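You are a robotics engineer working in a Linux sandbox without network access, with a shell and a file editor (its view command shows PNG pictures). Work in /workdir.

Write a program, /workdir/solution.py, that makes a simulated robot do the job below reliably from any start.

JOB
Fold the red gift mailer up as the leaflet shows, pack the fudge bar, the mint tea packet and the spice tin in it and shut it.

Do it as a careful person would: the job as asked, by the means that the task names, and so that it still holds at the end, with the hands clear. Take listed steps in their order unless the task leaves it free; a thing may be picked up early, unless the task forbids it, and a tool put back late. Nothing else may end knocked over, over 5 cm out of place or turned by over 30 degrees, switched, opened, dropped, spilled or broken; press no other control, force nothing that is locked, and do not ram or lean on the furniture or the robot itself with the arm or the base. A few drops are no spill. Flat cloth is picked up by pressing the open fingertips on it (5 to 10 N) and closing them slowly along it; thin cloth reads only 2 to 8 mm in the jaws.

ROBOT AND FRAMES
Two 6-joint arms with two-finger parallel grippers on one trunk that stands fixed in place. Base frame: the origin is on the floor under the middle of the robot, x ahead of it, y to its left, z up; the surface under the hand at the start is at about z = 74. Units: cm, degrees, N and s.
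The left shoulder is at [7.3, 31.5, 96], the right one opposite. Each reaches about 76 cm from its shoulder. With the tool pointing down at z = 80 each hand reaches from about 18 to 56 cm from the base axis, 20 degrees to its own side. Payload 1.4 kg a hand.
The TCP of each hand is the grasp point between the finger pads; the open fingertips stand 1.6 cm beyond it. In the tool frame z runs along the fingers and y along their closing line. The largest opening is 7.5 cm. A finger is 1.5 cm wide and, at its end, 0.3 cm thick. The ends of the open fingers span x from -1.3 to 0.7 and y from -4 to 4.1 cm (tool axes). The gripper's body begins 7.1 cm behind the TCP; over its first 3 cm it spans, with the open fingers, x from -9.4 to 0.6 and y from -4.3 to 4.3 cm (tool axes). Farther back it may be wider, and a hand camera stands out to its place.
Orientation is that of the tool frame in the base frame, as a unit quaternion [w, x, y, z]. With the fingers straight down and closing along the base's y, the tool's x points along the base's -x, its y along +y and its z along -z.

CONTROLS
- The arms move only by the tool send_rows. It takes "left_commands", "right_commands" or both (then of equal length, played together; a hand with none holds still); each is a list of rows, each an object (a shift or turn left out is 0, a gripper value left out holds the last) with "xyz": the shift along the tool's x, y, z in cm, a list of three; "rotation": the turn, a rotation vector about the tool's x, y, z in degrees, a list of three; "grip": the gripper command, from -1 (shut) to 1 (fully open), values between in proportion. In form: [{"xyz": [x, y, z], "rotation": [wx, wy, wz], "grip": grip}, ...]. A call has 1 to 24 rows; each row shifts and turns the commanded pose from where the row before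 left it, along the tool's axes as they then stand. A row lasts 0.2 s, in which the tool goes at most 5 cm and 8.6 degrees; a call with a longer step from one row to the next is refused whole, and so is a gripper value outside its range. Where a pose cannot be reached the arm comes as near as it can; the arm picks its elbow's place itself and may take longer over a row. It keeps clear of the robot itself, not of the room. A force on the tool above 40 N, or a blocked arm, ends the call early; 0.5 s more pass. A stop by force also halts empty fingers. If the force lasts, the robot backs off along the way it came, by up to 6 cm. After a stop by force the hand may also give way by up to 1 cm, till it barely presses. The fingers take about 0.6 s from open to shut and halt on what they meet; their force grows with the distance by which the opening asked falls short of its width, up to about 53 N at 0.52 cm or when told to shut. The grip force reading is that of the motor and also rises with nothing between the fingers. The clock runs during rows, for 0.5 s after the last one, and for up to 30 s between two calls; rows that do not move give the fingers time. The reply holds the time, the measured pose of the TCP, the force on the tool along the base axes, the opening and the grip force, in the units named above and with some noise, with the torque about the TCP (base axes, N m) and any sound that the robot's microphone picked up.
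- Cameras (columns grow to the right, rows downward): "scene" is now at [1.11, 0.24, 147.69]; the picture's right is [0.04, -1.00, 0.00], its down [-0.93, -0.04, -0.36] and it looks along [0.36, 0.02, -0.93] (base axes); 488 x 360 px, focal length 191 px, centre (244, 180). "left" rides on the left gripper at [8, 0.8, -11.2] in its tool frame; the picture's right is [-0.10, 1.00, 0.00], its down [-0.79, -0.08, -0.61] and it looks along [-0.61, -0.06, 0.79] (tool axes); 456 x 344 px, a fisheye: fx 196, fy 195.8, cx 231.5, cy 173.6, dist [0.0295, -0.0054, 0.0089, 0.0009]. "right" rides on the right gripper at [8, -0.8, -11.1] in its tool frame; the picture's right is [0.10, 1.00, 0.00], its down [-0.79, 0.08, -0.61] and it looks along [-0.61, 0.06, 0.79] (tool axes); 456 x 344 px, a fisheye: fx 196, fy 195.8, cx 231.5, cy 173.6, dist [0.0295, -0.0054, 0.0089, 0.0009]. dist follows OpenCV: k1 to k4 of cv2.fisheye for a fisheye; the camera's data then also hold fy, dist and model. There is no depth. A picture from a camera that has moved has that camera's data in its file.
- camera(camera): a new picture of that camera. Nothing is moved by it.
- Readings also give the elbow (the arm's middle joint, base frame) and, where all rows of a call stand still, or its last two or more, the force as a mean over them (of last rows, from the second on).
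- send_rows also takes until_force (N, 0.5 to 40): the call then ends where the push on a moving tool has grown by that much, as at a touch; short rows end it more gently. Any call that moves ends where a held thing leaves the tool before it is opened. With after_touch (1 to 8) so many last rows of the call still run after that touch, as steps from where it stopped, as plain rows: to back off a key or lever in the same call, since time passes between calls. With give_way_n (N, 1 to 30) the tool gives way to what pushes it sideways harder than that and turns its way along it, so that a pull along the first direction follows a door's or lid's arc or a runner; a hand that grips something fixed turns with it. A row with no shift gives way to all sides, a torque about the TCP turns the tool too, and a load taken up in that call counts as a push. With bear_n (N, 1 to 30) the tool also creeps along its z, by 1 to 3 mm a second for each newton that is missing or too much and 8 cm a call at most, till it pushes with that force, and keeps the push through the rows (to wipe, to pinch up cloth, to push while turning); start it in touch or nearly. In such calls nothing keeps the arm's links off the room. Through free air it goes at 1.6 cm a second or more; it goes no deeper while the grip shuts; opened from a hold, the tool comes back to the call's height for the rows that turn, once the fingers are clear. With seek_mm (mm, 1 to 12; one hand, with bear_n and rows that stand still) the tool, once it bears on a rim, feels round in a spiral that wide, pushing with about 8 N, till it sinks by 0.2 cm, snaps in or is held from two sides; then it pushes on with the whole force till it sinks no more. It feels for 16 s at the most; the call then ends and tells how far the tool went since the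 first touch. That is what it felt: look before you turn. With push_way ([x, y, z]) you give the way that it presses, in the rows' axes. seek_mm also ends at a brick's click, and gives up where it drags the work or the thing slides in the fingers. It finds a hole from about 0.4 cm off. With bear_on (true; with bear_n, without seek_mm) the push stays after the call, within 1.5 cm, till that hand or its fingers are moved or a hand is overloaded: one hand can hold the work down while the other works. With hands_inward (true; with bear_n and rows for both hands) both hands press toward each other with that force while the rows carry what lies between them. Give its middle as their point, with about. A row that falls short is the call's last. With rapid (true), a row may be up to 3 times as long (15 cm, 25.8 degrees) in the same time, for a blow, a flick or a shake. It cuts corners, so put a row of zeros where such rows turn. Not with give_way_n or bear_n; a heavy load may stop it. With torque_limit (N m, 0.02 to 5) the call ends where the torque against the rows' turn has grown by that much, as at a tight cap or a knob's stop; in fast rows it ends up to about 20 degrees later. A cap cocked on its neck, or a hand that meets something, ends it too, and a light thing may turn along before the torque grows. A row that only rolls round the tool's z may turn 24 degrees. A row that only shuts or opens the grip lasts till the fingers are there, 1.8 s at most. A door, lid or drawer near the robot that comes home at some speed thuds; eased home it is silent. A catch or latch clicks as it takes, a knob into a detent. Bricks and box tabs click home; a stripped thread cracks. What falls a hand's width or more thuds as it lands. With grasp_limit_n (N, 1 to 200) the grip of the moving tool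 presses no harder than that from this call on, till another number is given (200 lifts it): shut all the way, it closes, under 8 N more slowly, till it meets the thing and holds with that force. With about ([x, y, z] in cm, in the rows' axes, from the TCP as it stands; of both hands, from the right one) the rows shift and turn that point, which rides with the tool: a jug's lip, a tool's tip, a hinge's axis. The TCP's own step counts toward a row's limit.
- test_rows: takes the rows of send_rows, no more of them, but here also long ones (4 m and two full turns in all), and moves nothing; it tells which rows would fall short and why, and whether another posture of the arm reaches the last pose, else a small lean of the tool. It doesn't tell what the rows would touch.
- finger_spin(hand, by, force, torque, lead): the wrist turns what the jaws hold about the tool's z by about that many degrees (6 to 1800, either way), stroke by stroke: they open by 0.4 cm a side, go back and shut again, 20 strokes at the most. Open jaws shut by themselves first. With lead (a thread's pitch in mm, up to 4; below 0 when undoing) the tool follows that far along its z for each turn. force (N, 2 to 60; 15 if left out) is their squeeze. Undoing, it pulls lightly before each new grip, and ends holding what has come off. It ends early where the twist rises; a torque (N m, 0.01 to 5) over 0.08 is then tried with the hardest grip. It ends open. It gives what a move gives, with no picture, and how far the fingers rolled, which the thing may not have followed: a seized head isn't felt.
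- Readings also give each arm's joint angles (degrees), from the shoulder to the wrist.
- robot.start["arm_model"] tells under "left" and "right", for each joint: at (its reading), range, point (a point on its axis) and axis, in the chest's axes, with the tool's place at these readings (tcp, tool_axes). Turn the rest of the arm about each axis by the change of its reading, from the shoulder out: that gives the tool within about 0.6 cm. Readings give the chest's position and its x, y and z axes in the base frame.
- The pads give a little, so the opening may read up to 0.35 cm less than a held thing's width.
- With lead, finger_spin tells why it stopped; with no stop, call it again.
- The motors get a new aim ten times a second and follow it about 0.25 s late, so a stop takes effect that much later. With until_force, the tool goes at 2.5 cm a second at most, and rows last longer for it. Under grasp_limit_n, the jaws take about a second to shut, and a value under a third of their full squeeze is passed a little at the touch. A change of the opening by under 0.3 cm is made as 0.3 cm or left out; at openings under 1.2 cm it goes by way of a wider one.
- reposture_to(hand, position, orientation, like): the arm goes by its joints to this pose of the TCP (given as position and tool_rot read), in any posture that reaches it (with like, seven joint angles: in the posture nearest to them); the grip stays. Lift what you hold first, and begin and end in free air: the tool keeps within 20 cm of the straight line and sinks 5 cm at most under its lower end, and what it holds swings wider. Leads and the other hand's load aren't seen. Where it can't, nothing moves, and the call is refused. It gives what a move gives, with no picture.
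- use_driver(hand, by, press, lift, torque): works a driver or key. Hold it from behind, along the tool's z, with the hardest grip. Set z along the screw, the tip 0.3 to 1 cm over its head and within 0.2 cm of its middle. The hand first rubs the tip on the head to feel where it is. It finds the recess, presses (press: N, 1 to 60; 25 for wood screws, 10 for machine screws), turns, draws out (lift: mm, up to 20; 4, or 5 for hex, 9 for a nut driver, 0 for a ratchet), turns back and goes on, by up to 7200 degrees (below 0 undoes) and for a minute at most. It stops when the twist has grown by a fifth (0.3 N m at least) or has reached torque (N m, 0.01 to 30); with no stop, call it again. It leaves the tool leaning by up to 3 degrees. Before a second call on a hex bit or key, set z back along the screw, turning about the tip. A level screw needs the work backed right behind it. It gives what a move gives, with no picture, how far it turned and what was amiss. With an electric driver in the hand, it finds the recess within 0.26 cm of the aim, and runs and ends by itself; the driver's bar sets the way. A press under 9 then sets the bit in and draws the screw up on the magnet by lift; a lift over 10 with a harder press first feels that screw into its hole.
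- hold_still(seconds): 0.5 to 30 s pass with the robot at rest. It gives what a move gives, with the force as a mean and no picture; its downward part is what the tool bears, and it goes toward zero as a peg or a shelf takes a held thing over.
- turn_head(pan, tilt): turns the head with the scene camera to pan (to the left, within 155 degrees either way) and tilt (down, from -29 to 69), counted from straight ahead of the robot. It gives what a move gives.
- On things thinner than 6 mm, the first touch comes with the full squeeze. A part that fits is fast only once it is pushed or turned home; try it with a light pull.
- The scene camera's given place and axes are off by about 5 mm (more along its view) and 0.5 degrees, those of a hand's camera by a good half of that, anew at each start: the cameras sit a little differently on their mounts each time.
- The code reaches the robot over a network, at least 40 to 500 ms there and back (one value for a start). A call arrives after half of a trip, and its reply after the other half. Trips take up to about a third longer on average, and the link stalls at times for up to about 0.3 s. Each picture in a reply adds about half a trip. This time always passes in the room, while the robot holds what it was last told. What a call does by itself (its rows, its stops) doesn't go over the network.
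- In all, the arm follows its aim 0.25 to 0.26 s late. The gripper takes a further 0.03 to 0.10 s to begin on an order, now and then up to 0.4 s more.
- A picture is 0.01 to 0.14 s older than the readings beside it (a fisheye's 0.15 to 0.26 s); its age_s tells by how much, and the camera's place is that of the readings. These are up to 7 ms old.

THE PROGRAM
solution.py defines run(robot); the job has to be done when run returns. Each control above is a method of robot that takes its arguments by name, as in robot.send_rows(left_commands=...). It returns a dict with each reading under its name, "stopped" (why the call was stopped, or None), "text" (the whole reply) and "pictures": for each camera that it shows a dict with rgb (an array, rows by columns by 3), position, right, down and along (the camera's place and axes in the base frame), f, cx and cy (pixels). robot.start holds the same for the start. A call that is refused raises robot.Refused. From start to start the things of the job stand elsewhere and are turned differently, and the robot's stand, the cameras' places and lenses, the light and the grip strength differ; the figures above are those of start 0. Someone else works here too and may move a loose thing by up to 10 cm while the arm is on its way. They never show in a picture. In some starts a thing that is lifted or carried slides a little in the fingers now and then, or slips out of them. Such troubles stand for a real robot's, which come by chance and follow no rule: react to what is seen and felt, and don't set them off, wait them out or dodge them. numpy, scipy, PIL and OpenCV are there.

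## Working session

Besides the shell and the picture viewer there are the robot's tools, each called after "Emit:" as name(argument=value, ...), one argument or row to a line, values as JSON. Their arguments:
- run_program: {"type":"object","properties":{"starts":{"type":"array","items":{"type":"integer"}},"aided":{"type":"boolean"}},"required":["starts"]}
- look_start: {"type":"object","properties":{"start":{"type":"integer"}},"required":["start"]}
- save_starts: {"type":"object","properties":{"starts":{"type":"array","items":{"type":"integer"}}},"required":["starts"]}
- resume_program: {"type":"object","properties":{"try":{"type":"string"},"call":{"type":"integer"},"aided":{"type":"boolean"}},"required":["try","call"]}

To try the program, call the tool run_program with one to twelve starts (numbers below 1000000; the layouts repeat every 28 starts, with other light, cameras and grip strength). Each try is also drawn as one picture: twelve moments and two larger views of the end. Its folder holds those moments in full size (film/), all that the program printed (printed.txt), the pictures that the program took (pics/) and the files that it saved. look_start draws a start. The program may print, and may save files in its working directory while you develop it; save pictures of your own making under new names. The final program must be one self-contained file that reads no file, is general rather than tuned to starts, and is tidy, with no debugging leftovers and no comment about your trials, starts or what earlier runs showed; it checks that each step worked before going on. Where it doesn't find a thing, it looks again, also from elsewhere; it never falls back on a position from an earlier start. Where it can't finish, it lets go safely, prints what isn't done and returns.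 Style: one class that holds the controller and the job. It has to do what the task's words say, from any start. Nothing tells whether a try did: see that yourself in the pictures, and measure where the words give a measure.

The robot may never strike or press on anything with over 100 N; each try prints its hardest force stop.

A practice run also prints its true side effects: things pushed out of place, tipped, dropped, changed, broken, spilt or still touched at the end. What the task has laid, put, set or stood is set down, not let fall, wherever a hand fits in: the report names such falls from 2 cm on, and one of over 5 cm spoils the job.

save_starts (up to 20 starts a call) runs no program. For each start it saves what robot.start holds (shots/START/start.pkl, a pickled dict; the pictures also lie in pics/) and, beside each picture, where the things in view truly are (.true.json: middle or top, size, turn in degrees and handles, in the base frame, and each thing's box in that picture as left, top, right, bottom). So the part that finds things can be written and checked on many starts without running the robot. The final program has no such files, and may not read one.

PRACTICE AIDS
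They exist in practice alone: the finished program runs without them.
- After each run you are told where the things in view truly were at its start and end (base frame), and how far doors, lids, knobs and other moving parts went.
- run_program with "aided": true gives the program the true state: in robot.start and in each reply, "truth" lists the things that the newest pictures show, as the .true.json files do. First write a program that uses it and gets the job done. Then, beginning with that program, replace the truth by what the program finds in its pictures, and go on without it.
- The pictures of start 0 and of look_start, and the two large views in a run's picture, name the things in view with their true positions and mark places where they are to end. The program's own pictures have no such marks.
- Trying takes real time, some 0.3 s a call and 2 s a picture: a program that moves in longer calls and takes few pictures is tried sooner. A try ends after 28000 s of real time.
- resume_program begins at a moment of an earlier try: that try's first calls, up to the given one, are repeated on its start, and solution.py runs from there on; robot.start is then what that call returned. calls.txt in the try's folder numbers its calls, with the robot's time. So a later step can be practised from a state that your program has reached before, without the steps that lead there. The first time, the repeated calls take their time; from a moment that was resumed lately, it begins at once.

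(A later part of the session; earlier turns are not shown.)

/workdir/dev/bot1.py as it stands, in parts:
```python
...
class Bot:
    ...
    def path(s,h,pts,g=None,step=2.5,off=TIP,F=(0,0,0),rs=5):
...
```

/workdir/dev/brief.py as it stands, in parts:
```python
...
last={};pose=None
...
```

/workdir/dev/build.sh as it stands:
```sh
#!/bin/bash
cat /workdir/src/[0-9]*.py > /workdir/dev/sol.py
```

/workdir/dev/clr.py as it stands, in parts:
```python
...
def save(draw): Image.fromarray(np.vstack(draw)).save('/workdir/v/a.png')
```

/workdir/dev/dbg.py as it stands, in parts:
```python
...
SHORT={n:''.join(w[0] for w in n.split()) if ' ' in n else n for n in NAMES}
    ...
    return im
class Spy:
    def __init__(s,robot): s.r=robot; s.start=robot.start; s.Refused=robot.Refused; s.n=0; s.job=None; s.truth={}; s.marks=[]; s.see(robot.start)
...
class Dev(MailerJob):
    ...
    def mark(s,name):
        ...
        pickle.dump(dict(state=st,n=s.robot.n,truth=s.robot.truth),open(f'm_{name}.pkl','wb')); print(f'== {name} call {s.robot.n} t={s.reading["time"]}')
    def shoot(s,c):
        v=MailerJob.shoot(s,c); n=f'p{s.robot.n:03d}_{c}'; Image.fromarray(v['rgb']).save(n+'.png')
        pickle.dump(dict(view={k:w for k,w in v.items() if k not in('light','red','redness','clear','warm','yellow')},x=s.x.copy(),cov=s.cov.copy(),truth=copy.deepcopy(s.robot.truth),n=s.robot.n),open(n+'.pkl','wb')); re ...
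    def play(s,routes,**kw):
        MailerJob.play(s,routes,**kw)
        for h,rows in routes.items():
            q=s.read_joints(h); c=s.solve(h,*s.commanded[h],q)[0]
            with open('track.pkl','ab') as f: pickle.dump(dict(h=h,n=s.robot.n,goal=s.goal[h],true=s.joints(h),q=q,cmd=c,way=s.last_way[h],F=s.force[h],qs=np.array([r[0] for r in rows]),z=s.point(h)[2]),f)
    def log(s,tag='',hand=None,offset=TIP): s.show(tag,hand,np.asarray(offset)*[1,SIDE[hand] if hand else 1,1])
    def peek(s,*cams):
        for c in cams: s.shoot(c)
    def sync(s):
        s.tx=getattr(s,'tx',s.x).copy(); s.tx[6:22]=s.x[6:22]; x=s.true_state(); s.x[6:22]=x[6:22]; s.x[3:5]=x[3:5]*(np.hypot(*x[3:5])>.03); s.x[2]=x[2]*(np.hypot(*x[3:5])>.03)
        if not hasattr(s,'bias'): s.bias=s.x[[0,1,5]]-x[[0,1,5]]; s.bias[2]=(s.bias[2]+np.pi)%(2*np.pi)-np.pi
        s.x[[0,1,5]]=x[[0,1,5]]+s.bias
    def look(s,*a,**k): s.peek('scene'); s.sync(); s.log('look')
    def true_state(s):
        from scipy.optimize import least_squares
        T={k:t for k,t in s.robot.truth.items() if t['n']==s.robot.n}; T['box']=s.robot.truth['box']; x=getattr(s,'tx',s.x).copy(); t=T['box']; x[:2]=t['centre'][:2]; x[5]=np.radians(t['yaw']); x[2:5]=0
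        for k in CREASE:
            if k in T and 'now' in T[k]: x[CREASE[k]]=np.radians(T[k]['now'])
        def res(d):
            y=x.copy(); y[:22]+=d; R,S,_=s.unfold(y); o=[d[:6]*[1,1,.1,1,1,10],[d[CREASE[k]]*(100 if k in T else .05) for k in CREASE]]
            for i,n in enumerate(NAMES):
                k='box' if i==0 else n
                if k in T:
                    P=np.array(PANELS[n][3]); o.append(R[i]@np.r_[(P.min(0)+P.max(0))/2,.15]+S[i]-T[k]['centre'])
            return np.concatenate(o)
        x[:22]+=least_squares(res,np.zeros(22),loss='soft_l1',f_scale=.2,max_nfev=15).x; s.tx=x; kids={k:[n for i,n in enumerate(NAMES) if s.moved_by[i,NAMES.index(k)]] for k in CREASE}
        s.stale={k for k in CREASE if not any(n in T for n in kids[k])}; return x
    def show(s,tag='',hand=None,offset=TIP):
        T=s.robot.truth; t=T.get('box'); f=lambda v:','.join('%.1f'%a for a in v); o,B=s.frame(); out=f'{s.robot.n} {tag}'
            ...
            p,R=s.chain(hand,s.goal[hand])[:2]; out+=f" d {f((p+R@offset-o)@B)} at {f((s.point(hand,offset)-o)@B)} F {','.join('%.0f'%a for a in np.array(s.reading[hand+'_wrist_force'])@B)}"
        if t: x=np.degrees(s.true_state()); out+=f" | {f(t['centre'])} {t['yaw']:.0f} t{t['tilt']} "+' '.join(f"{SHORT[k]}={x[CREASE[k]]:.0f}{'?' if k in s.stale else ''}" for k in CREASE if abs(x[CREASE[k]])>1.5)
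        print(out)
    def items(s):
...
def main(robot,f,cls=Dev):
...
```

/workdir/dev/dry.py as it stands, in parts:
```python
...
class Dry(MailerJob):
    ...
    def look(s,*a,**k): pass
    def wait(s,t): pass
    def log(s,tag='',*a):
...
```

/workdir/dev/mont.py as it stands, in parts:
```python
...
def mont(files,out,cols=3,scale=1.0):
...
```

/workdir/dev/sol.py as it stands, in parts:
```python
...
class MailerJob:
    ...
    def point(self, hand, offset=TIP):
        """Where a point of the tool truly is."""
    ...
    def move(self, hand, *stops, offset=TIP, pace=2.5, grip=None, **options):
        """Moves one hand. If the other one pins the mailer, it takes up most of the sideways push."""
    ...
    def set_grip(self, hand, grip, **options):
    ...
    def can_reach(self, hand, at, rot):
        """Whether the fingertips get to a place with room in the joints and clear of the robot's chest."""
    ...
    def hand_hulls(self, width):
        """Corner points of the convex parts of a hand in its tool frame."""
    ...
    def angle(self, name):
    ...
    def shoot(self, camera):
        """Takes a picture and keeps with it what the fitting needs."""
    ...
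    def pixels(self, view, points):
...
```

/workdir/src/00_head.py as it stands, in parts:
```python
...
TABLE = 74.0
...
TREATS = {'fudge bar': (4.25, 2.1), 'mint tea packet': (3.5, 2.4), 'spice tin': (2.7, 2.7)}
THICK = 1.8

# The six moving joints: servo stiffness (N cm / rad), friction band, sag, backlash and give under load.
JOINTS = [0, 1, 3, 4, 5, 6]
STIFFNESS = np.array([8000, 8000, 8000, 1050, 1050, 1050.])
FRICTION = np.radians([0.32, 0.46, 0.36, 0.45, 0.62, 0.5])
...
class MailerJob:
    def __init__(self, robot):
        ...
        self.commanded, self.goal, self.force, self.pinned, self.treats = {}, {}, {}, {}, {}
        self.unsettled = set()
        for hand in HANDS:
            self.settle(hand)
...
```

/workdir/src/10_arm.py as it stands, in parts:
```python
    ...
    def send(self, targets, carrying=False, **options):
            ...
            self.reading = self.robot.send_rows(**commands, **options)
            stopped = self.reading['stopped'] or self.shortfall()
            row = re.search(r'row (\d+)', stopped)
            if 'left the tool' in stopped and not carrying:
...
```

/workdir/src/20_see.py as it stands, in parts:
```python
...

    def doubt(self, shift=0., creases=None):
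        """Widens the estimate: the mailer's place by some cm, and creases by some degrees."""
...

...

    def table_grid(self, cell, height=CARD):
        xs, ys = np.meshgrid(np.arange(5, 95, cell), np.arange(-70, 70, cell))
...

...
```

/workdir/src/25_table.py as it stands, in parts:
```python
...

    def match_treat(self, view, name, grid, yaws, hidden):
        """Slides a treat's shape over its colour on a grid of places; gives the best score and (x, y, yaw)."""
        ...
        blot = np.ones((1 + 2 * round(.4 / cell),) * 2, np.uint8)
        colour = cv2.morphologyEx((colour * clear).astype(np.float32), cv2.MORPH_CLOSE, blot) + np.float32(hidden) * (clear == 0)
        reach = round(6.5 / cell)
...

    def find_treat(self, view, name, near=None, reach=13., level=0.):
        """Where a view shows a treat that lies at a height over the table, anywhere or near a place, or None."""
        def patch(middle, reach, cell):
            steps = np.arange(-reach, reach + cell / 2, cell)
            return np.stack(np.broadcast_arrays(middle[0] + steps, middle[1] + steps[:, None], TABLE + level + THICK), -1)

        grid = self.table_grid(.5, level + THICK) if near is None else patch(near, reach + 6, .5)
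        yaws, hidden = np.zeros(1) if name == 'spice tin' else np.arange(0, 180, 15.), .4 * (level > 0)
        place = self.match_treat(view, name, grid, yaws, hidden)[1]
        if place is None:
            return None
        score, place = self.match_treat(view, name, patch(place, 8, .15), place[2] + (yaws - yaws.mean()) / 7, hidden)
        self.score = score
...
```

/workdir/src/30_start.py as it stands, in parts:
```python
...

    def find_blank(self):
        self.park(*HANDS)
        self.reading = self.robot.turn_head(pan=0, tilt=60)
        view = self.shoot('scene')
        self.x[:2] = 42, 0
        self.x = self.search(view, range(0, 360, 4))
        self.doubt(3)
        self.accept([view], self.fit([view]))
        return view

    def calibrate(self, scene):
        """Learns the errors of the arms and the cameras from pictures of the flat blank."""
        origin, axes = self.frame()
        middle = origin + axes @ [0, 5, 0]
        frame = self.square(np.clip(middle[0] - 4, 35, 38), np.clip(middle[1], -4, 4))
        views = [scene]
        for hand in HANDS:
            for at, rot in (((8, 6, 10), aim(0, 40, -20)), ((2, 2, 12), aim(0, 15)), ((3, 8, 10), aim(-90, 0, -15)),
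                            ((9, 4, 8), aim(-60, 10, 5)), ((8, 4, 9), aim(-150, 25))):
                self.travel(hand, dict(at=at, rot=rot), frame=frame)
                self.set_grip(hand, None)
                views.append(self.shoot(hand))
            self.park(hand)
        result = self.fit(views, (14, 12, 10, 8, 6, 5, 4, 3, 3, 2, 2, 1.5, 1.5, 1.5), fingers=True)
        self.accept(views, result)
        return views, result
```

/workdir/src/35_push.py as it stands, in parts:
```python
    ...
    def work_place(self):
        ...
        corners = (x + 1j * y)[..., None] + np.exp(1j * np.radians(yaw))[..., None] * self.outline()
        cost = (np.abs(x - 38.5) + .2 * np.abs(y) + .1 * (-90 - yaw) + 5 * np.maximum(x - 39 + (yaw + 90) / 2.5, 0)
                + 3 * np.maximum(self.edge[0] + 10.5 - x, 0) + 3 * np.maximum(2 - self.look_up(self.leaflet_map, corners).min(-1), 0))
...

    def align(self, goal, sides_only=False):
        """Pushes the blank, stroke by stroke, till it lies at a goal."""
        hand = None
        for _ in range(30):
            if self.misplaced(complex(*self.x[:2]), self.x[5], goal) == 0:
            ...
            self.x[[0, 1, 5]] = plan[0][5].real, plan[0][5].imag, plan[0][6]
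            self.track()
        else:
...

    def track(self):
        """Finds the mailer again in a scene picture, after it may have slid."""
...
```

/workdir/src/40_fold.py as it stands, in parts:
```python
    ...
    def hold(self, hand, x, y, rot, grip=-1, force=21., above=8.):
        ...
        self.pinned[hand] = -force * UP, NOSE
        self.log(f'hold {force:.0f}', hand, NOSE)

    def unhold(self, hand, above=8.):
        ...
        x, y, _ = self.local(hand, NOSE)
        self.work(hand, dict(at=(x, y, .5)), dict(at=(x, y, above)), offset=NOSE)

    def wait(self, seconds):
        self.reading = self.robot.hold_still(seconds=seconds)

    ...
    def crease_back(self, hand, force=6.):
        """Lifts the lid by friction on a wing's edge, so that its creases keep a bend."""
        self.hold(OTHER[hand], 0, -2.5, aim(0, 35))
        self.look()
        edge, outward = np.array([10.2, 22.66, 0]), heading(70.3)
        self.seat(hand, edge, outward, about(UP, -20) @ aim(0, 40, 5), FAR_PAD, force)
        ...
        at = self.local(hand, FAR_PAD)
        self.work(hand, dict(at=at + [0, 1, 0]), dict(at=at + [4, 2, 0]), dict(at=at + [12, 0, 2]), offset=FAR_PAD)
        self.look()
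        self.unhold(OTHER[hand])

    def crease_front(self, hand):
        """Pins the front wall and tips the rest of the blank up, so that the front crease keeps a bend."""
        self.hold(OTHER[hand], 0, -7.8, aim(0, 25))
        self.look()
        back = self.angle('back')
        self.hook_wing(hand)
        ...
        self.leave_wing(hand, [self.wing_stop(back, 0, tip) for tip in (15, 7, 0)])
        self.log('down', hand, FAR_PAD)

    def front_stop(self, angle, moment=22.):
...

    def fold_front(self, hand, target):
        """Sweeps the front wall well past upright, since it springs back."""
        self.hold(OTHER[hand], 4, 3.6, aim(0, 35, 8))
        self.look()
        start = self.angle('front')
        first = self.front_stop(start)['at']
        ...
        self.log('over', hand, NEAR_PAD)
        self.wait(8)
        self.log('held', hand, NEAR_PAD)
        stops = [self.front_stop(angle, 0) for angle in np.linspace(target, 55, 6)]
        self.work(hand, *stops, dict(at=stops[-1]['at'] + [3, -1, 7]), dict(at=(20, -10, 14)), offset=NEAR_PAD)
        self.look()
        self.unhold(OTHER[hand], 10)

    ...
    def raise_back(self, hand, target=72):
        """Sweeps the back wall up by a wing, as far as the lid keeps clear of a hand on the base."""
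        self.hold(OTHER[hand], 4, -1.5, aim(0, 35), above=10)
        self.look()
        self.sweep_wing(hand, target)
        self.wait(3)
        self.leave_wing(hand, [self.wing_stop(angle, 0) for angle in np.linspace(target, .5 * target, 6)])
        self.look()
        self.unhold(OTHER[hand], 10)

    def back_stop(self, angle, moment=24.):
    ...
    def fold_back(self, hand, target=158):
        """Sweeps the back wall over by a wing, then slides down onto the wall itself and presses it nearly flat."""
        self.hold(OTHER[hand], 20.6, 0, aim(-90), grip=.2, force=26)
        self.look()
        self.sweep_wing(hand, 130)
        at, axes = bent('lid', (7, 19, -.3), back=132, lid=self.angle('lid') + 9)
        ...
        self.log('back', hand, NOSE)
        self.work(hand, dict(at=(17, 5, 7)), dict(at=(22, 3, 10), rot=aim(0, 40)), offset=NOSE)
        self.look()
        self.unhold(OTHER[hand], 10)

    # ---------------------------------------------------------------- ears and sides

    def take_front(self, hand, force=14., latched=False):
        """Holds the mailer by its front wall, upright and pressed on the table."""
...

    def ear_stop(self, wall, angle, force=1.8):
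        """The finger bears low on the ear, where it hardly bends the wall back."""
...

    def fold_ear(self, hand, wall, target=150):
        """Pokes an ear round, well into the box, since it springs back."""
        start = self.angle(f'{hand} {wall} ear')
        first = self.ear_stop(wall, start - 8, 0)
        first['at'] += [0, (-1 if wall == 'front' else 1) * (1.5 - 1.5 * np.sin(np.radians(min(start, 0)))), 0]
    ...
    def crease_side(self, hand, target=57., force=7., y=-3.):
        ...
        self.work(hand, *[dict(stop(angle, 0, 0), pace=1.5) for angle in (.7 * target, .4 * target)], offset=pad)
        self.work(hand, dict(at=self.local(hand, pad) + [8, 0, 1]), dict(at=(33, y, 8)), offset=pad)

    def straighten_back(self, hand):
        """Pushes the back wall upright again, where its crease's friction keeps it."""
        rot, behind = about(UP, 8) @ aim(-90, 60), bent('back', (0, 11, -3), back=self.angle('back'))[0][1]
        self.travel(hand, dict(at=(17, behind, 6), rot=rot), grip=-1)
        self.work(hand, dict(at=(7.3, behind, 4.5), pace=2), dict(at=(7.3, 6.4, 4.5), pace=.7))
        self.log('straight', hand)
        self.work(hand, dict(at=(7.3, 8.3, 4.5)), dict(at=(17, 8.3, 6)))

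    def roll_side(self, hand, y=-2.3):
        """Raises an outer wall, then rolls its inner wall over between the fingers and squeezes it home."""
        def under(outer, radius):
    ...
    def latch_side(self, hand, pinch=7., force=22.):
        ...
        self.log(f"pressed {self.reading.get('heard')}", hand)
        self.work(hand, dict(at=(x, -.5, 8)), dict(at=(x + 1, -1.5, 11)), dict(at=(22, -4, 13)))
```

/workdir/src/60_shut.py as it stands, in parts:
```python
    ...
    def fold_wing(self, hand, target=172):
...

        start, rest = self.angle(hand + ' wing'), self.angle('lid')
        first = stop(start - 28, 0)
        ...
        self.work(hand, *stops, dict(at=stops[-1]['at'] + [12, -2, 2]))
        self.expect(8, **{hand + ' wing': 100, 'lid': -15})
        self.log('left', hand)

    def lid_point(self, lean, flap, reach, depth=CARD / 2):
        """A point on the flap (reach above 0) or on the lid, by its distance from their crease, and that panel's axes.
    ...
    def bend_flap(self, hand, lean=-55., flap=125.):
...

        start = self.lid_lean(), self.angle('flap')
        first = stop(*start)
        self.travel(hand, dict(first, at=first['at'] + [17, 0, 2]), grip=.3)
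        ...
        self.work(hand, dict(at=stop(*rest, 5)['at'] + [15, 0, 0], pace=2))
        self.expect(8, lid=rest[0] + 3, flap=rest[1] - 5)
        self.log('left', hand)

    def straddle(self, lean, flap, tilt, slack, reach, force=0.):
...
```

```bash
cd /workdir; python3 - <<'E'
p='src/25_table.py'; s=open(p).read()
s=s.replace("def match_treat(self, view, name, grid, yaws, hidden):","def match_treat(self, view, name, grid, yaws):")
s=s.replace(" + np.float32(hidden) * (clear == 0)","").replace("grid, yaws, hidden)[1]","grid, yaws)[1]").replace("/ 7, hidden)","/ 7)")
s=s.replace("        yaws, hidden = np.zeros(1) if name == 'spice tin' else np.arange(0, 180, 15.), .4 * (level > 0)\n","        yaws = np.zeros(1) if name == 'spice tin' else np.arange(0, 180, 15.)\n")
s=s.replace('''near=None, reach=13., level=0.):
        """Where a view shows a treat that lies at a height over the table, anywhere or near a place, or None."""''','''near=None, reach=5.):
        """Where a view shows a treat on the table, anywhere or near a place, or None."""''')
s=s.replace("TABLE + level + THICK","TABLE + THICK").replace("self.table_grid(.5, level + THICK)","self.table_grid(.5, THICK)")
s+='''
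    def shows_packed(self, view, name):
        """Whether a view shows a patch of a treat's tint inside the box."""
        origin, axes = self.ground()
        places = np.stack(np.broadcast_arrays(np.arange(-8, 8, .25), np.arange(-3, 5.5, .25)[:, None], 3), -1)
        pixel = self.pixels(view, origin + places @ axes.T)
        warm, yellow = PACKED_TINTS[name]
        near = np.hypot(sample(view['warm'], pixel) - warm, sample(view['yellow'], pixel) - yellow) < .24
        return cv2.erode(near.astype(np.uint8), np.ones((6, 6), np.uint8)).sum() > 4
'''
open(p,'w').write(s)
p='src/00_head.py'; s=open(p).read()
s=s.replace('''THICK = 1.8
''','''THICK = 1.8
# Their places in the box (x and level), and their tints there, as against the wood of the table.
PACKED_AT = {'fudge bar': (-2.8, CARD), 'mint tea packet': (2.9, CARD), 'spice tin': (0, CARD + THICK)}
PACKED_TINTS = {'fudge bar': (0, -.17), 'mint tea packet': (-.4, .28), 'spice tin': (.13, .42)}
''')
open(p,'w').write(s)
E
cat > src/50_pack.py <<'E'

    # ---------------------------------------------------------------- handling the treats

    def locate(self, name):
        """Looks for a treat on the table from the head, then from each hand."""
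        for pan in (0, 35, -35):
            self.reading = self.robot.turn_head(pan=pan, tilt=60)
            place = self.find_treat(self.shoot('scene'), name)
            if place is not None:
                break
        if pan:
            self.reading = self.robot.turn_head(pan=0, tilt=60)
        for hand, x, y in [(hand, x, y) for hand in HANDS for x, y in ((46, 48), (44, 32), (28, 36))]:
            if place is None:
                self.travel(hand, dict(at=(x, y, 18), rot=aim(-70, 5, -15)), frame=self.square())
                place = self.find_treat(self.steady_shot(hand), name, self.point(hand), 12)
                self.park(hand)
        if place is None:
            raise Trouble(f'the {name} is nowhere to be seen')
        self.treats[name] = place

    def steady_shot(self, hand):
        self.set_grip(hand, None)
        return self.shoot(hand)

    def homeward(self, hand, place):
        """Distance and azimuth from a place to an arm's base."""
        way = complex(*(self.arms[hand]['points'][0, :2] - place[:2]))
        return abs(way), np.degrees(np.angle(way))

    def grip_stop(self, place, grasp, height=0.):
        """The stop of the fingertips for a treat at (x, y, yaw)."""
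        _, flip, skew, lean = grasp
        return dict(at=np.array([*place[:2], TABLE + height]), rot=leaning(place[2] + flip + skew, lean))

    def can_grasp(self, place, grasp):
        return all(self.can_reach(grasp[0], **self.grip_stop(place, grasp, height)) for height in (0, 9))

    def choose_grasp(self, name, square):
        """The best grasp (hand, flip, skew, lean) of a treat; square ones alone will do for packing it."""
        place, options = self.treats[name], []
        round_one = name == 'spice tin'
        for hand in HANDS:
            distance, home = self.homeward(hand, place)
            for flip in np.arange(0, 360, 15 if round_one else 180):
                for skew in (0,) if round_one else (0, -8, 8) if square else (0, -8, 8, -16, 16):
                    aside = abs((place[2] + flip + skew - home + 180) % 360 - 180)
                    for lean in (28, 24, 32) if square else (28, 36, 15, 5, -8, -20):
                        cost = .15 * abs(skew) + .05 * abs(lean - 28) + .02 * aside + .1 * distance
                        options += [(cost, (hand, flip, skew, lean))] * bool(aside < 115 and distance < 66)
        return next((grasp for _, grasp in sorted(options) if self.can_grasp(place, grasp)), None)

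    def pick(self, name, grasp):
        """Takes a treat gently, after a close look at it. Tells whether the hand has it."""
        hand = grasp[0]
        self.reach(hand, self.grip_stop(self.treats[name], grasp, 9), offset=NOSE, grip=1)
        for height in (6, 3):
            self.move(hand, self.grip_stop(self.treats[name], grasp, height), offset=NOSE)
            before, place = self.treats[name], self.find_treat(self.steady_shot(hand), name, self.treats[name])
            self.log(f'{name} {np.round(before, 1)} seen {place if place is None else np.round(place, 1)} {self.score:.2f} {grasp[2:]}')
            if place is None or np.linalg.norm(place[:2] - before[:2]) > 3:
                return self.retreat(hand)
            self.treats[name] = np.r_[place[:2], before[2] + (place[2] - before[2] + 90) % 180 - 90]
        place = self.treats[name]
        self.move(hand, self.grip_stop(place, grasp, 2.6), dict(self.grip_stop(place, grasp), pace=.6), dict(push=-2.5 * UP, rows=2),
                  offset=NOSE)
        touch = self.point(hand, NOSE)[2] - TABLE
        if touch < 1.2:
            self.move(hand, dict(self.grip_stop(place, grasp, touch + .35), rows=2), offset=NOSE)
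            self.set_grip(hand, -1, grasp_limit_n=4)
            self.wait(1)
            self.log(f"gripped {self.reading[hand + '_gripper_width']} {self.reading[hand + '_finger_force']} {touch:.1f}", hand, NOSE)
            if self.holds(hand, name):
                return True
        return self.retreat(hand)

    def holds(self, hand, name):
        return -.7 < self.reading[hand + '_gripper_width'] - 2 * TREATS[name][1] < 1.2

    def retreat(self, hand, height=10.):
        """Opens a hand, lifts it straight up and parks it."""
        self.set_grip(hand, 1, grasp_limit_n=200)
        self.move(hand, dict(at=[*self.point(hand, NOSE)[:2], TABLE + height]), offset=NOSE)
        self.park(hand)

    def carry(self, hand, name, *stops):
        """Moves a treat, and tells whether the hand still has it."""
        try:
            self.move(hand, *stops, offset=NOSE, pace=2, carrying=True)
        except Trouble as trouble:
            self.log(str(trouble))
            return False
        return self.holds(hand, name)

    def shift_treat(self, name, grasp, room):
        """Sets a treat down where there is room, lengthwise toward the shoulder."""
        hand, flip, skew, _ = grasp
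        others = [place[:2] for other, place in self.treats.items() if other != name]
        spots = [np.array([x, -SIDE[hand] * y]) for x in np.arange(max(self.edge[0] + 8, 36), 55) for y in range(30, 49)]
        spots.sort(key=lambda spot: .05 * np.linalg.norm(spot - self.treats[name][:2]) + max(8 - room(spot), 0)
                   + sum(2 * max(12 - np.linalg.norm(spot - other), 0) for other in others))
        places = [np.r_[spot, self.homeward(hand, spot)[1] - flip - skew] for spot in spots]
        place = next(place for place in places if self.can_grasp(place, grasp))
        if self.pick(name, grasp):
            if self.carry(hand, name, self.grip_stop(self.treats[name], grasp, 3.5), self.grip_stop(place, grasp, 3.5)):
                self.carry(hand, name, dict(self.grip_stop(place, grasp, .4), pace=.6), dict(push=-1.5 * UP, rows=2))
            self.log('set', hand, NOSE)
            self.retreat(hand, 7)

    def rake(self, name):
        """Draws a far treat toward a shoulder, with the shut fingers over its far edge."""
        place = self.treats[name]
        hand = min(HANDS, key=lambda hand: self.homeward(hand, place))
        distance, home = self.homeward(hand, place)
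        depth = min(TREATS[name] / (np.abs(heading(home - place[2])[:2]) + 1e-6))

        def stop(beyond, height):
            return dict(at=np.array([*place[:2], TABLE + height]) - (depth + beyond) * heading(home), rot=rot)

        for beyond, lean, side in [(beyond, lean, side) for beyond in (3, 2, 1, 0) for lean in (40, 50, 60) for side in (1, -1)]:
            rot = about(heading(home + 90), lean) @ aim(home + 90 * side * SIDE[hand])
            body = stop(beyond, 0)['at'] + np.vstack(self.hand_hulls(0)) @ rot.T
            if self.from_leaflet(body).min() > 1 and all(self.can_reach(hand, **stop(beyond, height)) for height in (1, 5)):
                self.reach(hand, stop(beyond - 6, 10), offset=NOSE, grip=-1)
                self.move(hand, stop(beyond, 4), dict(stop(beyond, .7), pace=.6), dict(stop(51 - distance, .7), pace=1), offset=NOSE)
                self.log(f'raked {beyond} {lean}', hand, NOSE)
                self.move(hand, stop(53 - distance, 3), stop(53 - distance, 11), offset=NOSE)
                return self.park(hand)
        raise Trouble(f'the {name} is out of reach')

    def clear_table(self, goal):
        """Moves the treats that would be in the way to the table's sides."""
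        poses = [(complex(*self.x[:2]), self.x[5])] + [push[5:] for push in self.plan_pushes(goal)]
        taken = np.concatenate([place + np.exp(1j * yaw) * self.outline() for place, yaw in poses]
                               + [goal[0] - 1j * np.array([35 - 16j, 35 + 2j, 22 + 24j, -22 + 24j, -35 + 2j, -35 - 16j])])
        taken = cv2.convexHull(np.column_stack([taken.real, taken.imag]).astype(np.float32))
        for name in TREATS:
            self.locate(name)
        for name in sorted(TREATS, key=lambda name: self.treats[name][0]):
            self.stage(name, lambda at: -cv2.pointPolygonTest(taken, (float(at[0]), float(at[1])), True))

    def stage(self, name, room):
        """Makes sure that a treat lies where there is room and where a square grasp gets it. Gives that grasp."""
        for _ in range(6):
            self.locate(name)
            grasp = self.choose_grasp(name, True)
            if grasp and room(self.treats[name]) > 5:
                return grasp
            grasp = grasp or self.choose_grasp(name, False)
            if grasp:
                self.shift_treat(name, grasp, room)
            else:
                self.rake(name)
        raise Trouble(f'the {name} cannot be moved aside')

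    def pack(self, name):
        """Lays a treat in the box."""
        def stop(x, y, z):
            origin, axes = self.ground()
            return dict(at=origin + axes @ [x, y, z], rot=leaning(np.degrees(self.x[5]) - 90, grasp[3]))

        grasp = self.stage(name, lambda at: np.abs(at[1] - self.x[1]) - 17)
        if not self.pick(name, grasp):
            return
        hand, (x, level) = grasp[0], PACKED_AT[name]
        beside = 22 * np.sign(self.x[1] - self.treats[name][1])
        if not self.carry(hand, name, self.grip_stop(self.treats[name], grasp, 3.5), stop(beside, -1, 3.5)):
            return self.retreat(hand)
        self.look()
        laid = self.carry(hand, name, stop(beside, -1, 9.8), stop(x, -1, 9.8), stop(x, -.5, 8.6), dict(stop(x, .5, level + 2.8), pace=1))
        if laid:
            self.carry(hand, name, dict(stop(x, .5, level + .3), pace=.6), dict(push=-1.5 * UP, rows=2))
        self.log('laid', hand, NOSE)
        self.set_grip(hand, (2 * TREATS[name][1] + .9) / 3.75 - 1, grasp_limit_n=200)
        x, y, z = (self.point(hand, NOSE) - self.ground()[0]) @ self.ground()[1]
        self.move(hand, stop(x, y, max(z, level + 2.5)), stop(x, min(y, -1), 10), stop(beside, -2, 11), offset=NOSE, pace=1.5)
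        self.park(hand)
        view = self.look()
        if self.shows_packed(view, name) or laid and self.find_treat(view, name) is None:
            del self.treats[name]
E
bash dev/build.sh; cd dev; cat > d2.py <<'E'
from dry import *
j=Dry(); j.quiet=True; j.leaflet_map=np.full((280,180),50.); j.log=lambda *a:print(a[0])
for n,p in (('fudge bar',(24,38,-154)),('mint tea packet',(68,34,-96)),('mint tea packet',(70,13,30)),('fudge bar',(66,35,-103)),('fudge bar',(74,42,-56)),('fudge bar',(76,42,-56)),('fudge bar',(74,42,6)),('mint tea packet',(30,44,-156)),('fudge bar',(30,40,15)),('fudge bar',(22,30,0)),('fudge bar',(22,30,90))):
    j.treats[n]=np.array(p,float); g=j.choose_grasp(n,False); print(p,g)
    if not g:
        try: j.rake(n)
        except Trouble as e: print(e)
E
python3 d2.py
```

```text
(24, 38, -154) ('left', np.int64(0), 0, -20)
(68, 34, -96) None
raked 3 40
(70, 13, 30) None
raked 3 60
(66, 35, -103) None
raked 3 40
(74, 42, -56) None
raked 2 60
(76, 42, -56) None
raked 0 60
(74, 42, 6) None
raked 0 60
(30, 44, -156) ('left', np.int64(0), 0, 5)
(30, 40, 15) ('left', np.int64(180), 0, 5)
(22, 30, 0) None
the fudge bar is out of reach
(22, 30, 90) None
the fudge bar is out of reach
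```

```bash
cd /workdir; python3 - <<'E'
def sub(p,*pairs):
    s=open(p).read()
    for a,b in zip(pairs[::2],pairs[1::2]):
        assert s.count(a)==1,(p,a,s.count(a)); s=s.replace(a,b)
    open(p,'w').write(s)
sub('src/00_head.py','''        self.unsettled = set()
''','''        self.unsettled, self.done, self.clicks, self.front_holder = set(), set(), 0, None
''')
sub('src/10_arm.py','''            stopped = self.reading['stopped'] or self.shortfall()
''','''            self.clicks += str(self.reading.get('heard')).count('click')
            stopped = self.reading['stopped'] or self.shortfall()
''')
s=open('src/20_see.py').read()
a,b=s.index('    def doubt('),s.index('    def table_grid(')
s=s[:a]+'''    def doubt(self, shift):
        """Widens the estimate of the mailer's place by some cm, and of its creases a little."""
        self.cov[POSE, POSE] += np.diag(np.square([shift, shift, 0, 0, 0, shift / 12]))
        self.cov[6:22, 6:22] += np.diag(np.radians(np.where(np.abs(self.x[6:22]) > .05, 1.5, .3)) ** 2)

    def expect(self, spread, hand='', **angles):
        """Sets creases, those of a side for its hand, to the angles that a move should have left them at."""
        for name, angle in angles.items():
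            i = CREASE[name if name in CREASE else f"{hand} {name.replace('_', ' ')}"]
            self.cov[i] = self.cov[:, i] = 0
            self.x[i], self.cov[i, i] = np.radians(angle), np.radians(spread) ** 2

    def expect_tip(self, spread, angle):
        """Sets how far the base is tipped up about its back crease, by the weight of the lid."""
        way = np.r_[5.65, -heading(np.degrees(self.x[5]))[:2]]
        self.cov[2:5] = self.cov[:, 2:5] = 0
        self.x[2:5], self.cov[2:5, 2:5] = np.radians(angle) * way, np.radians(spread) ** 2 * np.outer(way, way) + 1e-6 * np.eye(3)

'''+s[b:]
open('src/20_see.py','w').write(s)
sub('src/40_fold.py',
'''        self.log(f'hold {force:.0f}', hand, NOSE)
''','''        self.expect_tip(0, 0)
        before = self.x[:2].copy()
        self.look(1.5)
        self.log(f'hold {force:.0f}', hand, NOSE)
        if np.linalg.norm(self.x[:2] - before) > 2.5:
            raise Trouble('the blank has moved')
''',
'''dict(at=(x, y, above)), offset=NOSE)

    def wait''','''dict(at=(x, y, above)), offset=NOSE)
        self.expect_tip(8, .85 * self.angle('back') * (self.angle('back') < 45))

    def wait''',
'''aim(0, 35))
        self.look()
        edge''','''aim(0, 35))
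        edge''',
'''dict(at=at + [12, 0, 2]), offset=FAR_PAD)
        self.look()''','''dict(at=at + [12, 0, 2]), offset=FAR_PAD)
        self.expect(7, back=11, lid=0)
        self.look()''',
'''aim(0, 25))
        self.look()
''','''aim(0, 25))
''',
'''        self.log('down', hand, FAR_PAD)
''','''        self.expect(9, front=16)
        self.expect(3, back=back + 1)
        self.look(2)
''',
'''    def fold_front(self, hand, target):''','''    def fold_front(self, hand, target=136):''',
'''aim(0, 35, 8))
        self.look()
''','''aim(0, 35, 8))
''',
'''dict(at=(20, -10, 14)), offset=NEAR_PAD)
''','''dict(at=(20, -10, 14)), offset=NEAR_PAD)
        self.expect(15, front=78)
''',
'''above=10)
        self.look()
''','''above=10)
''',
'''np.linspace(target, .5 * target, 6)])
''','''np.linspace(target, .5 * target, 6)])
        self.expect(9, back=32)
        self.expect(4, lid=self.angle('lid'))
''',
'''force=26)
        self.look()
''','''force=26)
''',
'''        self.wait(8)
        self.look()
''','''        self.wait(8)
''',
'''rot=aim(0, 40)), offset=NOSE)
        self.look()
''','''rot=aim(0, 40)), offset=NOSE)
        self.expect(10, back=90, lid=0)
        self.expect(6, front=self.angle('front') + 5)
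        for side in HANDS:
            self.expect(15, side, back_ear=-22)
        self.look(1)
''')
s=open('src/40_fold.py').read()
a,b=s.index('    def take_front('),s.index('    def ear_stop(')
s=s[:a]+'''    def take_front(self, hand, force=14.):
        """Holds the mailer by its front wall, upright and pressed on the table, and draws it to the best place."""
        if self.front_holder == hand:
            return
        self.free_hands()
        rot = aim(0, 38, self.angle('front') - 87 if self.done else -3)
        self.travel(hand, dict(at=(18, -6, 14), rot=rot), grip=.2)
        self.look(1)
        y = bent('front', (0, -11.5, 0), front=self.angle('front'))[0][1]
        upright = y if self.done else -5.9
        self.work(hand, dict(at=(4, y, 9.5)), dict(at=(3.2, y, 4.2), pace=1.2), dict(at=(3.2, upright, 4.2), pace=.5))
        self.set_grip(hand, -1, grasp_limit_n=200)
        self.front_holder = hand
        if np.abs(self.x[:2] - BOX_PLACE).max() > 1 or abs(np.cos(self.x[5])) > .04:
            self.x[[0, 1, 5]] = *BOX_PLACE, -np.pi / 2
            self.work(hand, dict(at=(3.2, upright, 4.2), rot=rot, pace=.7))
        self.work(hand, dict(push=(0, 0, -force)))
        self.pinned[hand] = -force * UP, TIP
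        self.expect(3, front=self.angle('front') if self.done else 87)
        self.look(1)
        self.log(f"front held {self.reading[hand + '_gripper_width']}", hand)

    def leave_front(self):
        hand, self.front_holder = self.front_holder, None
        self.pinned.pop(hand, None)
        x, y, z = self.local(hand)
        self.work(hand, dict(at=(x, y, z)))
        self.set_grip(hand, .2)
        self.work(hand, dict(at=(x + 1, y - .5, 9.5)), dict(at=(18, y, 14)))

    def free_hands(self):
        if self.front_holder:
            self.leave_front()
        self.park(*HANDS)

'''+s[b:]
open('src/40_fold.py','w').write(s)
sub('src/00_head.py','''UP = np''','''BOX_PLACE = np.array([38.5, 0.])
UP = np''')
sub('src/40_fold.py',
'''    def fold_ear(self, hand, wall, target=150):
        """Pokes an ear round, well into the box, since it springs back."""
        start = self.angle(f'{hand} {wall} ear')
''','''    def fold_ear(self, hand, wall):
        """Pokes an ear round, well into the box, since it springs back."""
        self.take_front(OTHER[hand])
        start, target = self.angle(f'{hand} {wall} ear'), 162 if wall == 'back' else 156
''',
'''        self.log('left', hand)

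    def crease_side''','''        self.expect(15, hand, **{wall + '_ear': 93})
        self.expect(5, back=self.angle('back') - 5 * (wall == 'back'))
        self.look()

    def crease_side''',
'''dict(at=(33, y, 8)), offset=pad)
''','''dict(at=(33, y, 8)), offset=pad)
        self.expect(10, hand, inner=20)
        self.expect(2, hand, top=0, outer=0)
        self.look()
''',
'''keeps it."""
        rot, behind''','''keeps it."""
        self.take_front(OTHER[hand])
        rot, behind''',
'''dict(at=(17, 8.3, 6)))
''','''dict(at=(17, 8.3, 6)))
        self.expect(5, back=88)
        self.look()
''',
'''dict(at=(22, -4, 13)))
''','''dict(at=(22, -4, 13)))
        self.expect(2, hand, outer=90, front_ear=90, back_ear=90)
        self.expect(5, hand, top=85, inner=95)
        self.expect(2, front=89, back=89)
        self.look()
''')
sub('src/60_shut.py',
'''        start, rest = self.angle(hand + ' wing')''','''        self.take_front(OTHER[hand])
        start, rest = self.angle(hand + ' wing')''',
'''        self.expect(8, **{hand + ' wing': 100, 'lid': -15})
        self.log('left', hand)
''','''        self.expect(15, hand, wing=98)
        self.expect(6, lid=-16)
        self.look()
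''',
'''        start = self.lid_lean(), self.angle('flap')
''','''        self.take_front(OTHER[hand])
        start = self.lid_lean(), self.angle('flap')
''',
'''        self.expect(8, lid=rest[0] + 3, flap=rest[1] - 5)
        self.log('left', hand)
''','''        self.expect(10, lid=rest[0] + 3, flap=rest[1])
        self.look()
''')
s=open('src/35_push.py').read()
s=s.replace("cost = (np.abs(x - 38.5)","cost = (np.abs(x - 39)").replace("np.maximum(x - 39 + (yaw + 90) / 2.5, 0)","np.maximum(x - 39.5 + (yaw + 90) / 2.5, 0)")
s=s[:s.index('    def track(self):')].replace("self.track()","self.look(3)")
s=s.replace('''    def align(self, goal, sides_only=False):
        """Pushes the blank, stroke by stroke, till it lies at a goal."""
        hand = None
''','''    def align(self, goal):
        """Pushes the blank, stroke by stroke, till it lies at a goal. Once it is creased, its sides alone are pushed."""
        hand, sides_only = None, self.angle('back') > 5
''')
open('src/35_push.py','w').write(s)
s=open('src/30_start.py').read()
a=s.index('    def find_blank(')
s=s[:a]+'''    def find_blank(self):
        """Finds the flat blank from the head, wherever it lies and however it is turned."""
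        view = self.shoot('scene')
        self.x[:2] = 42, 0
        self.x = self.search(view, range(0, 360, 4))
        self.doubt(3)
        result = self.fit([view])
        if result['share'] < .5:
            raise Trouble('the blank is not in sight')
        self.accept([view], result)
        return view

    def calibrate(self):
        """Learns the errors of the arms and the cameras from pictures of the flat blank, which must lie still."""
        self.park(*HANDS)
        self.reading = self.robot.turn_head(pan=0, tilt=60)
        self.find_blank()
        origin, axes = self.frame()
        middle = origin + axes @ [0, 5, 0]
        frame = self.square(np.clip(middle[0] - 4, 35, 38), np.clip(middle[1], -4, 4))
        views = []
        for hand in HANDS:
            for at, rot in (((8, 6, 10), aim(0, 40, -20)), ((2, 2, 12), aim(0, 15)), ((3, 8, 10), aim(-90, 0, -15)),
                            ((9, 4, 8), aim(-60, 10, 5)), ((8, 4, 9), aim(-150, 25))):
                self.travel(hand, dict(at=at, rot=rot), frame=frame)
                views.append(self.steady_shot(hand))
            self.park(hand)
        views.append(self.find_blank())
        result = self.fit(views, (14, 12, 10, 8, 6, 5, 4, 3, 3, 2, 2, 1.5, 1.5, 1.5), fingers=True)
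        self.log(f"calibrated {result['share']:.2f}")
        if result['share'] > .7 and np.abs(self.frame()[0] - origin).max() < 1 and np.abs(self.frame()[1] - axes).max() < .05:
            self.accept(views, result)
            self.survey(views[-1])
            self.blank_place = self.work_place()
'''
open('src/30_start.py','w').write(s)
sub('src/00_head.py','''self.front_holder = set(), set(), 0, None
''','''self.front_holder = set(), set(), 0, None
        self.edge = self.leaflet_map = self.blank_place = None
''')
E
cat > src/70_job.py <<'E'

    # ---------------------------------------------------------------- the job

    def recover(self):
        """Lets go of everything, parks the hands and looks the mailer over."""
        for hand in sorted(HANDS, key=lambda hand: hand in self.pinned):
            self.pinned.pop(hand, None)
            try:
                x, y, z = self.local(hand)
                if z < 14:
                    self.work(hand, dict(at=(x, y, z)))
                    self.set_grip(hand, max(self.reading[hand + '_gripper_width'] / 3.75 - 1, -.3), grasp_limit_n=200)
                    self.work(hand, dict(at=(x + 5 * (10 < x < 30), y, max(z, 11))), dict(at=(max(x + 5, 20), y, 14)))
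            except Trouble:
                self.settle(hand)
            self.park(hand)
        self.front_holder = None

    def insist(self, what, done, step, *arguments, tries=4):
        """Repeats a step till it is seen to have worked."""
        for _ in range(tries):
            if not done():
                self.log(f'>> {what}')
                try:
                    step(*arguments)
                except Trouble as trouble:
                    self.log(f'TROUBLE {trouble}')
                    self.recover()
                    if self.blank_place:
                        self.look(3)
        if not done():
            raise Trouble(what)

    def place_blank(self):
        """Brings the blank to where the hands reach all of it; once it is creased, roughly there will do."""
        slack = 1 if self.angle('back') < 5 else 3
        if not self.treats or self.misplaced(complex(*self.x[:2]), self.x[5], self.blank_place, slack) > 0:
            self.park(*HANDS)
            self.clear_table(self.blank_place)
            self.look(3)
            self.align(self.blank_place)

    def raise_front(self):
        self.place_blank()
        (self.fold_front if self.angle('front') > 10 else self.crease_front if self.angle('back') > 6 else self.crease_back)('right')

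    def raise_rear(self):
        self.place_blank()
        (self.fold_back if self.angle('back') > 22 else self.raise_back)('right')

    def close_side(self, hand):
        self.take_front(OTHER[hand])
        if self.angle(hand + ' inner') < 12:
            return self.crease_side(hand)
        clicks = self.clicks
        self.roll_side(hand)
        self.latch_side(hand)
        if self.clicks > clicks:
            self.done.add(hand)

    def close_lid(self, hand):
        self.take_front(OTHER[hand])
        self.catch_flap(hand)
        self.leave_front()
        self.park(OTHER[hand])
        self.shut_lid(hand)
        self.expect(4, lid=90, flap=90)
        self.look(1)

    def do_job(self):
        self.insist('the blank is not found', lambda: self.blank_place, self.calibrate)
        self.insist('the front wall is not up', lambda: self.angle('front') > 70, self.raise_front, tries=9)
        self.insist('the back wall is not up', lambda: self.angle('back') > 75, self.raise_rear, tries=6)
        for hand in reversed(HANDS):
            if hand in self.done:
                continue
            for wall in ('back', 'front'):
                self.insist(f'the {hand} {wall} ear is not in', lambda: self.angle(f'{hand} {wall} ear') > 82, self.fold_ear, hand, wall)
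            self.insist('the back wall is not upright', lambda: self.angle('back') > 84, self.straighten_back, hand)
            self.insist(f'the {hand} side is not latched', lambda: hand in self.done, self.close_side, hand)
        self.insist('the tuck flap is not bent', lambda: self.angle('flap') > 58, self.bend_flap, 'left')
        if self.treats:
            self.free_hands()
        for name in TREATS:
            self.insist(f'the {name} is not packed', lambda: name not in self.treats, self.pack, name, tries=6)
        for hand in HANDS:
            self.insist(f'the {hand} wing is not folded', lambda: self.angle(hand + ' wing') > 90, self.fold_wing, hand)
        self.insist('the lid is not shut', lambda: self.lid_lean() > 84, self.close_lid, 'right')
        self.free_hands()
E
bash dev/build.sh; cat dev/brief.py
```

```text
import sys,re
last={};pose=None
for l in open(sys.argv[1]):
    l=l.rstrip()
    if ' | ' in l and re.search(r' t\d+',l):
        a,b=l.split(' | ',1); w=b.split(); p=' '.join(w[:3]); d={k:v for k,v in (x.split('=') for x in w[3:] if '=' in x)}
        num=lambda v:int(v.rstrip('?'))
        ch=[f'{k}={d.get(k,"0")}' for k in dict.fromkeys([*d,*last]) if abs(num(d.get(k,'0'))-last.get(k,0))>1]
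        for c in ch: k,v=c.split('='); last[k]=num(v)
        l=a+' | '+(p+' ' if p!=pose else '')+' '.join(ch); pose=p
    if not l.startswith('SOUND'): print(l)
```

```bash
cd /workdir; python3 - <<'E'
s=open('src/20_see.py').read()
s=s.rstrip()+'''

    def look(self, shift=.4):
        """Brings the estimate up to date from all cameras, after the mailer may have moved by some cm."""
        self.wait(.5)
        self.doubt(shift)
        views = [self.shoot(camera) for camera in ('scene', *HANDS)]
        self.update(views, shift)
        return views[0]

    def update(self, views, shift):
        if shift > 2:
            self.x = self.search(views[0], range(-32, 33, 4))
        self.accept(views, self.fit(views))
'''
open('src/20_see.py','w').write(s)
s=open('dev/dbg.py').read()
a,b=s.index("    def shoot(s,c):"),s.index("    def log(s,")
s=s[:a]+'''    def shoot(s,c):
        v=MailerJob.shoot(s,c); n=f'p{s.robot.n:03d}_{c}'; v['n']=s.robot.n
        if not s.inlook: pickle.dump(dict(view=slim(v),x=s.x.copy(),cov=s.cov.copy(),truth=copy.deepcopy(s.robot.truth),n=s.robot.n),open(n+'.pkl','wb')); Image.fromarray(v['rgb']).save(n+'.png')
        return v
    inlook=False; cheat=True
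    def look(s,shift=.4):
        s.inlook=True; s.n0=s.robot.n
        try: return MailerJob.look(s,shift)
        finally: s.inlook=False
    def update(s,views,shift):
        rec=dict(views=[slim(v) for v in views],x=s.x.copy(),cov=s.cov.copy(),shift=shift,tag=sys._getframe(3).f_code.co_name+'<'+sys._getframe(4).f_code.co_name,pinned=list(s.pinned)); drift=dict(s.drift)
        if not hasattr(s,'bias'): s.bias=np.zeros(3)
        MailerJob.update(s,views,shift); est=s.x.copy(); out=''
        if 'box' in s.robot.truth:
            s.tx=est.copy(); t=s.true_state(s.n0); t[22:]=rec['x'][22:]; t[[0,1,5]]+=s.bias; rec['true']=t; rec['stale']=set(s.stale); out=errors(est,t,s.stale)
            if s.cheat:
                for k in s.stale: t[CREASE[k]]=rec['x'][CREASE[k]]
                if np.hypot(*t[3:5])<.03: t[2:5]=0
                s.x=t.copy(); s.drift=drift; c=s.cov; s.cov=rec['cov']*0; s.cov[22:,22:]=rec['cov'][22:,22:]; s.cov[:22,:22]=np.diag(np.minimum(np.diag(c)[:22],[.04]*3+[1e-4]*3+[1e-3]*16))
        pickle.dump(rec,open(f'l{s.robot.n:03d}.pkl','wb')); s.show(f"L {rec['tag']} [{out}]",since=s.n0)
    def calibrate(s):
        MailerJob.calibrate(s)
        if 'box' in s.robot.truth:
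            s.tx=s.x.copy(); x=s.true_state(s.robot.n-1); s.bias=s.x[[0,1,5]]-x[[0,1,5]]; s.bias[2]=(s.bias[2]+np.pi)%(2*np.pi)-np.pi; print('bias',s.bias*[1,1,57.3],'edge',s.edge,'place',s.blank_place)
    def insist(s,what,done,step,*a,**k):
        def step2(*a):
            s.mark(f'{s.robot.n:03d}'); step(*a)
        if s.until and s.until in what: raise Trouble('until')
        MailerJob.insist(s,what,done,step2,*a,**k)
    until=None
'''+s[b:]
s=s.replace("    def true_state(s):","    def true_state(s,since=None):").replace("if t['n']==s.robot.n}; T['box']","if t['n']>=(since or s.robot.n)}; T['box']")
s=s.replace("def show(s,tag='',hand=None,offset=TIP):","def show(s,tag='',hand=None,offset=TIP,since=None):").replace("np.degrees(s.true_state()); out","np.degrees(s.true_state(since)); out")
a,b=s.index("    def sync(s):"),s.index("    def true_state(")
s=s[:a]+s[b:]
s=s.replace("class Spy:",'''def slim(v): return {k:(w.copy() if k=='error' else w) for k,w in v.items() if k not in('light','red','redness','clear','warm','yellow')}
def errors(e,t,stale=(),lim=4):
    d=e-t; d[5]=(d[5]+np.pi)%(2*np.pi)-np.pi; o=[]
    if np.hypot(*d[:2])>.35 or abs(d[5])>.025: o.append(f'{d[0]:.1f},{d[1]:.1f},{np.degrees(d[5]):.1f}')
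    if np.hypot(*d[3:5])>.06: o.append(f'tip{np.degrees(np.hypot(*d[3:5])):.0f}')
    return ' '.join(o+[f'{SHORT[k]}{np.degrees(d[i]):+.0f}' for k,i in CREASE.items() if abs(d[i])>np.radians(lim) and k not in stale])
class Spy:''')
open('dev/dbg.py','w').write(s)
E
cat > last.sh <<'E'
#!/bin/bash
# usage: [G=regex] [R=runprefix] last.sh [cols scale [glob]] : prints out.txt of all runs of the newest call
n=${R:-$(ls /workdir/runs | tail -1 | cut -c1-3)}
for d in /workdir/runs/${n}*; do cd $d; echo "# $(basename $d)"; grep -E "${G:-.}" out.txt > /tmp/o.txt; python3 /workdir/dev/brief.py /tmp/o.txt | cut -c1-${W:-220} | tail -${T:-200}; grep -A30 Traceback printed.txt; done
[ -n "$1" ] && python3 /workdir/dev/mont.py $1 $2 ${3:-p[0-9]*.png}
exit 0
E
bash dev/build.sh
cat > solution.py <<'E'
import sys; sys.path.insert(0,'/workdir/dev')
from exp import *
def job(j):
    j.do_job()
def run(robot): main(robot,job)
E
```

```text
(no output)
```

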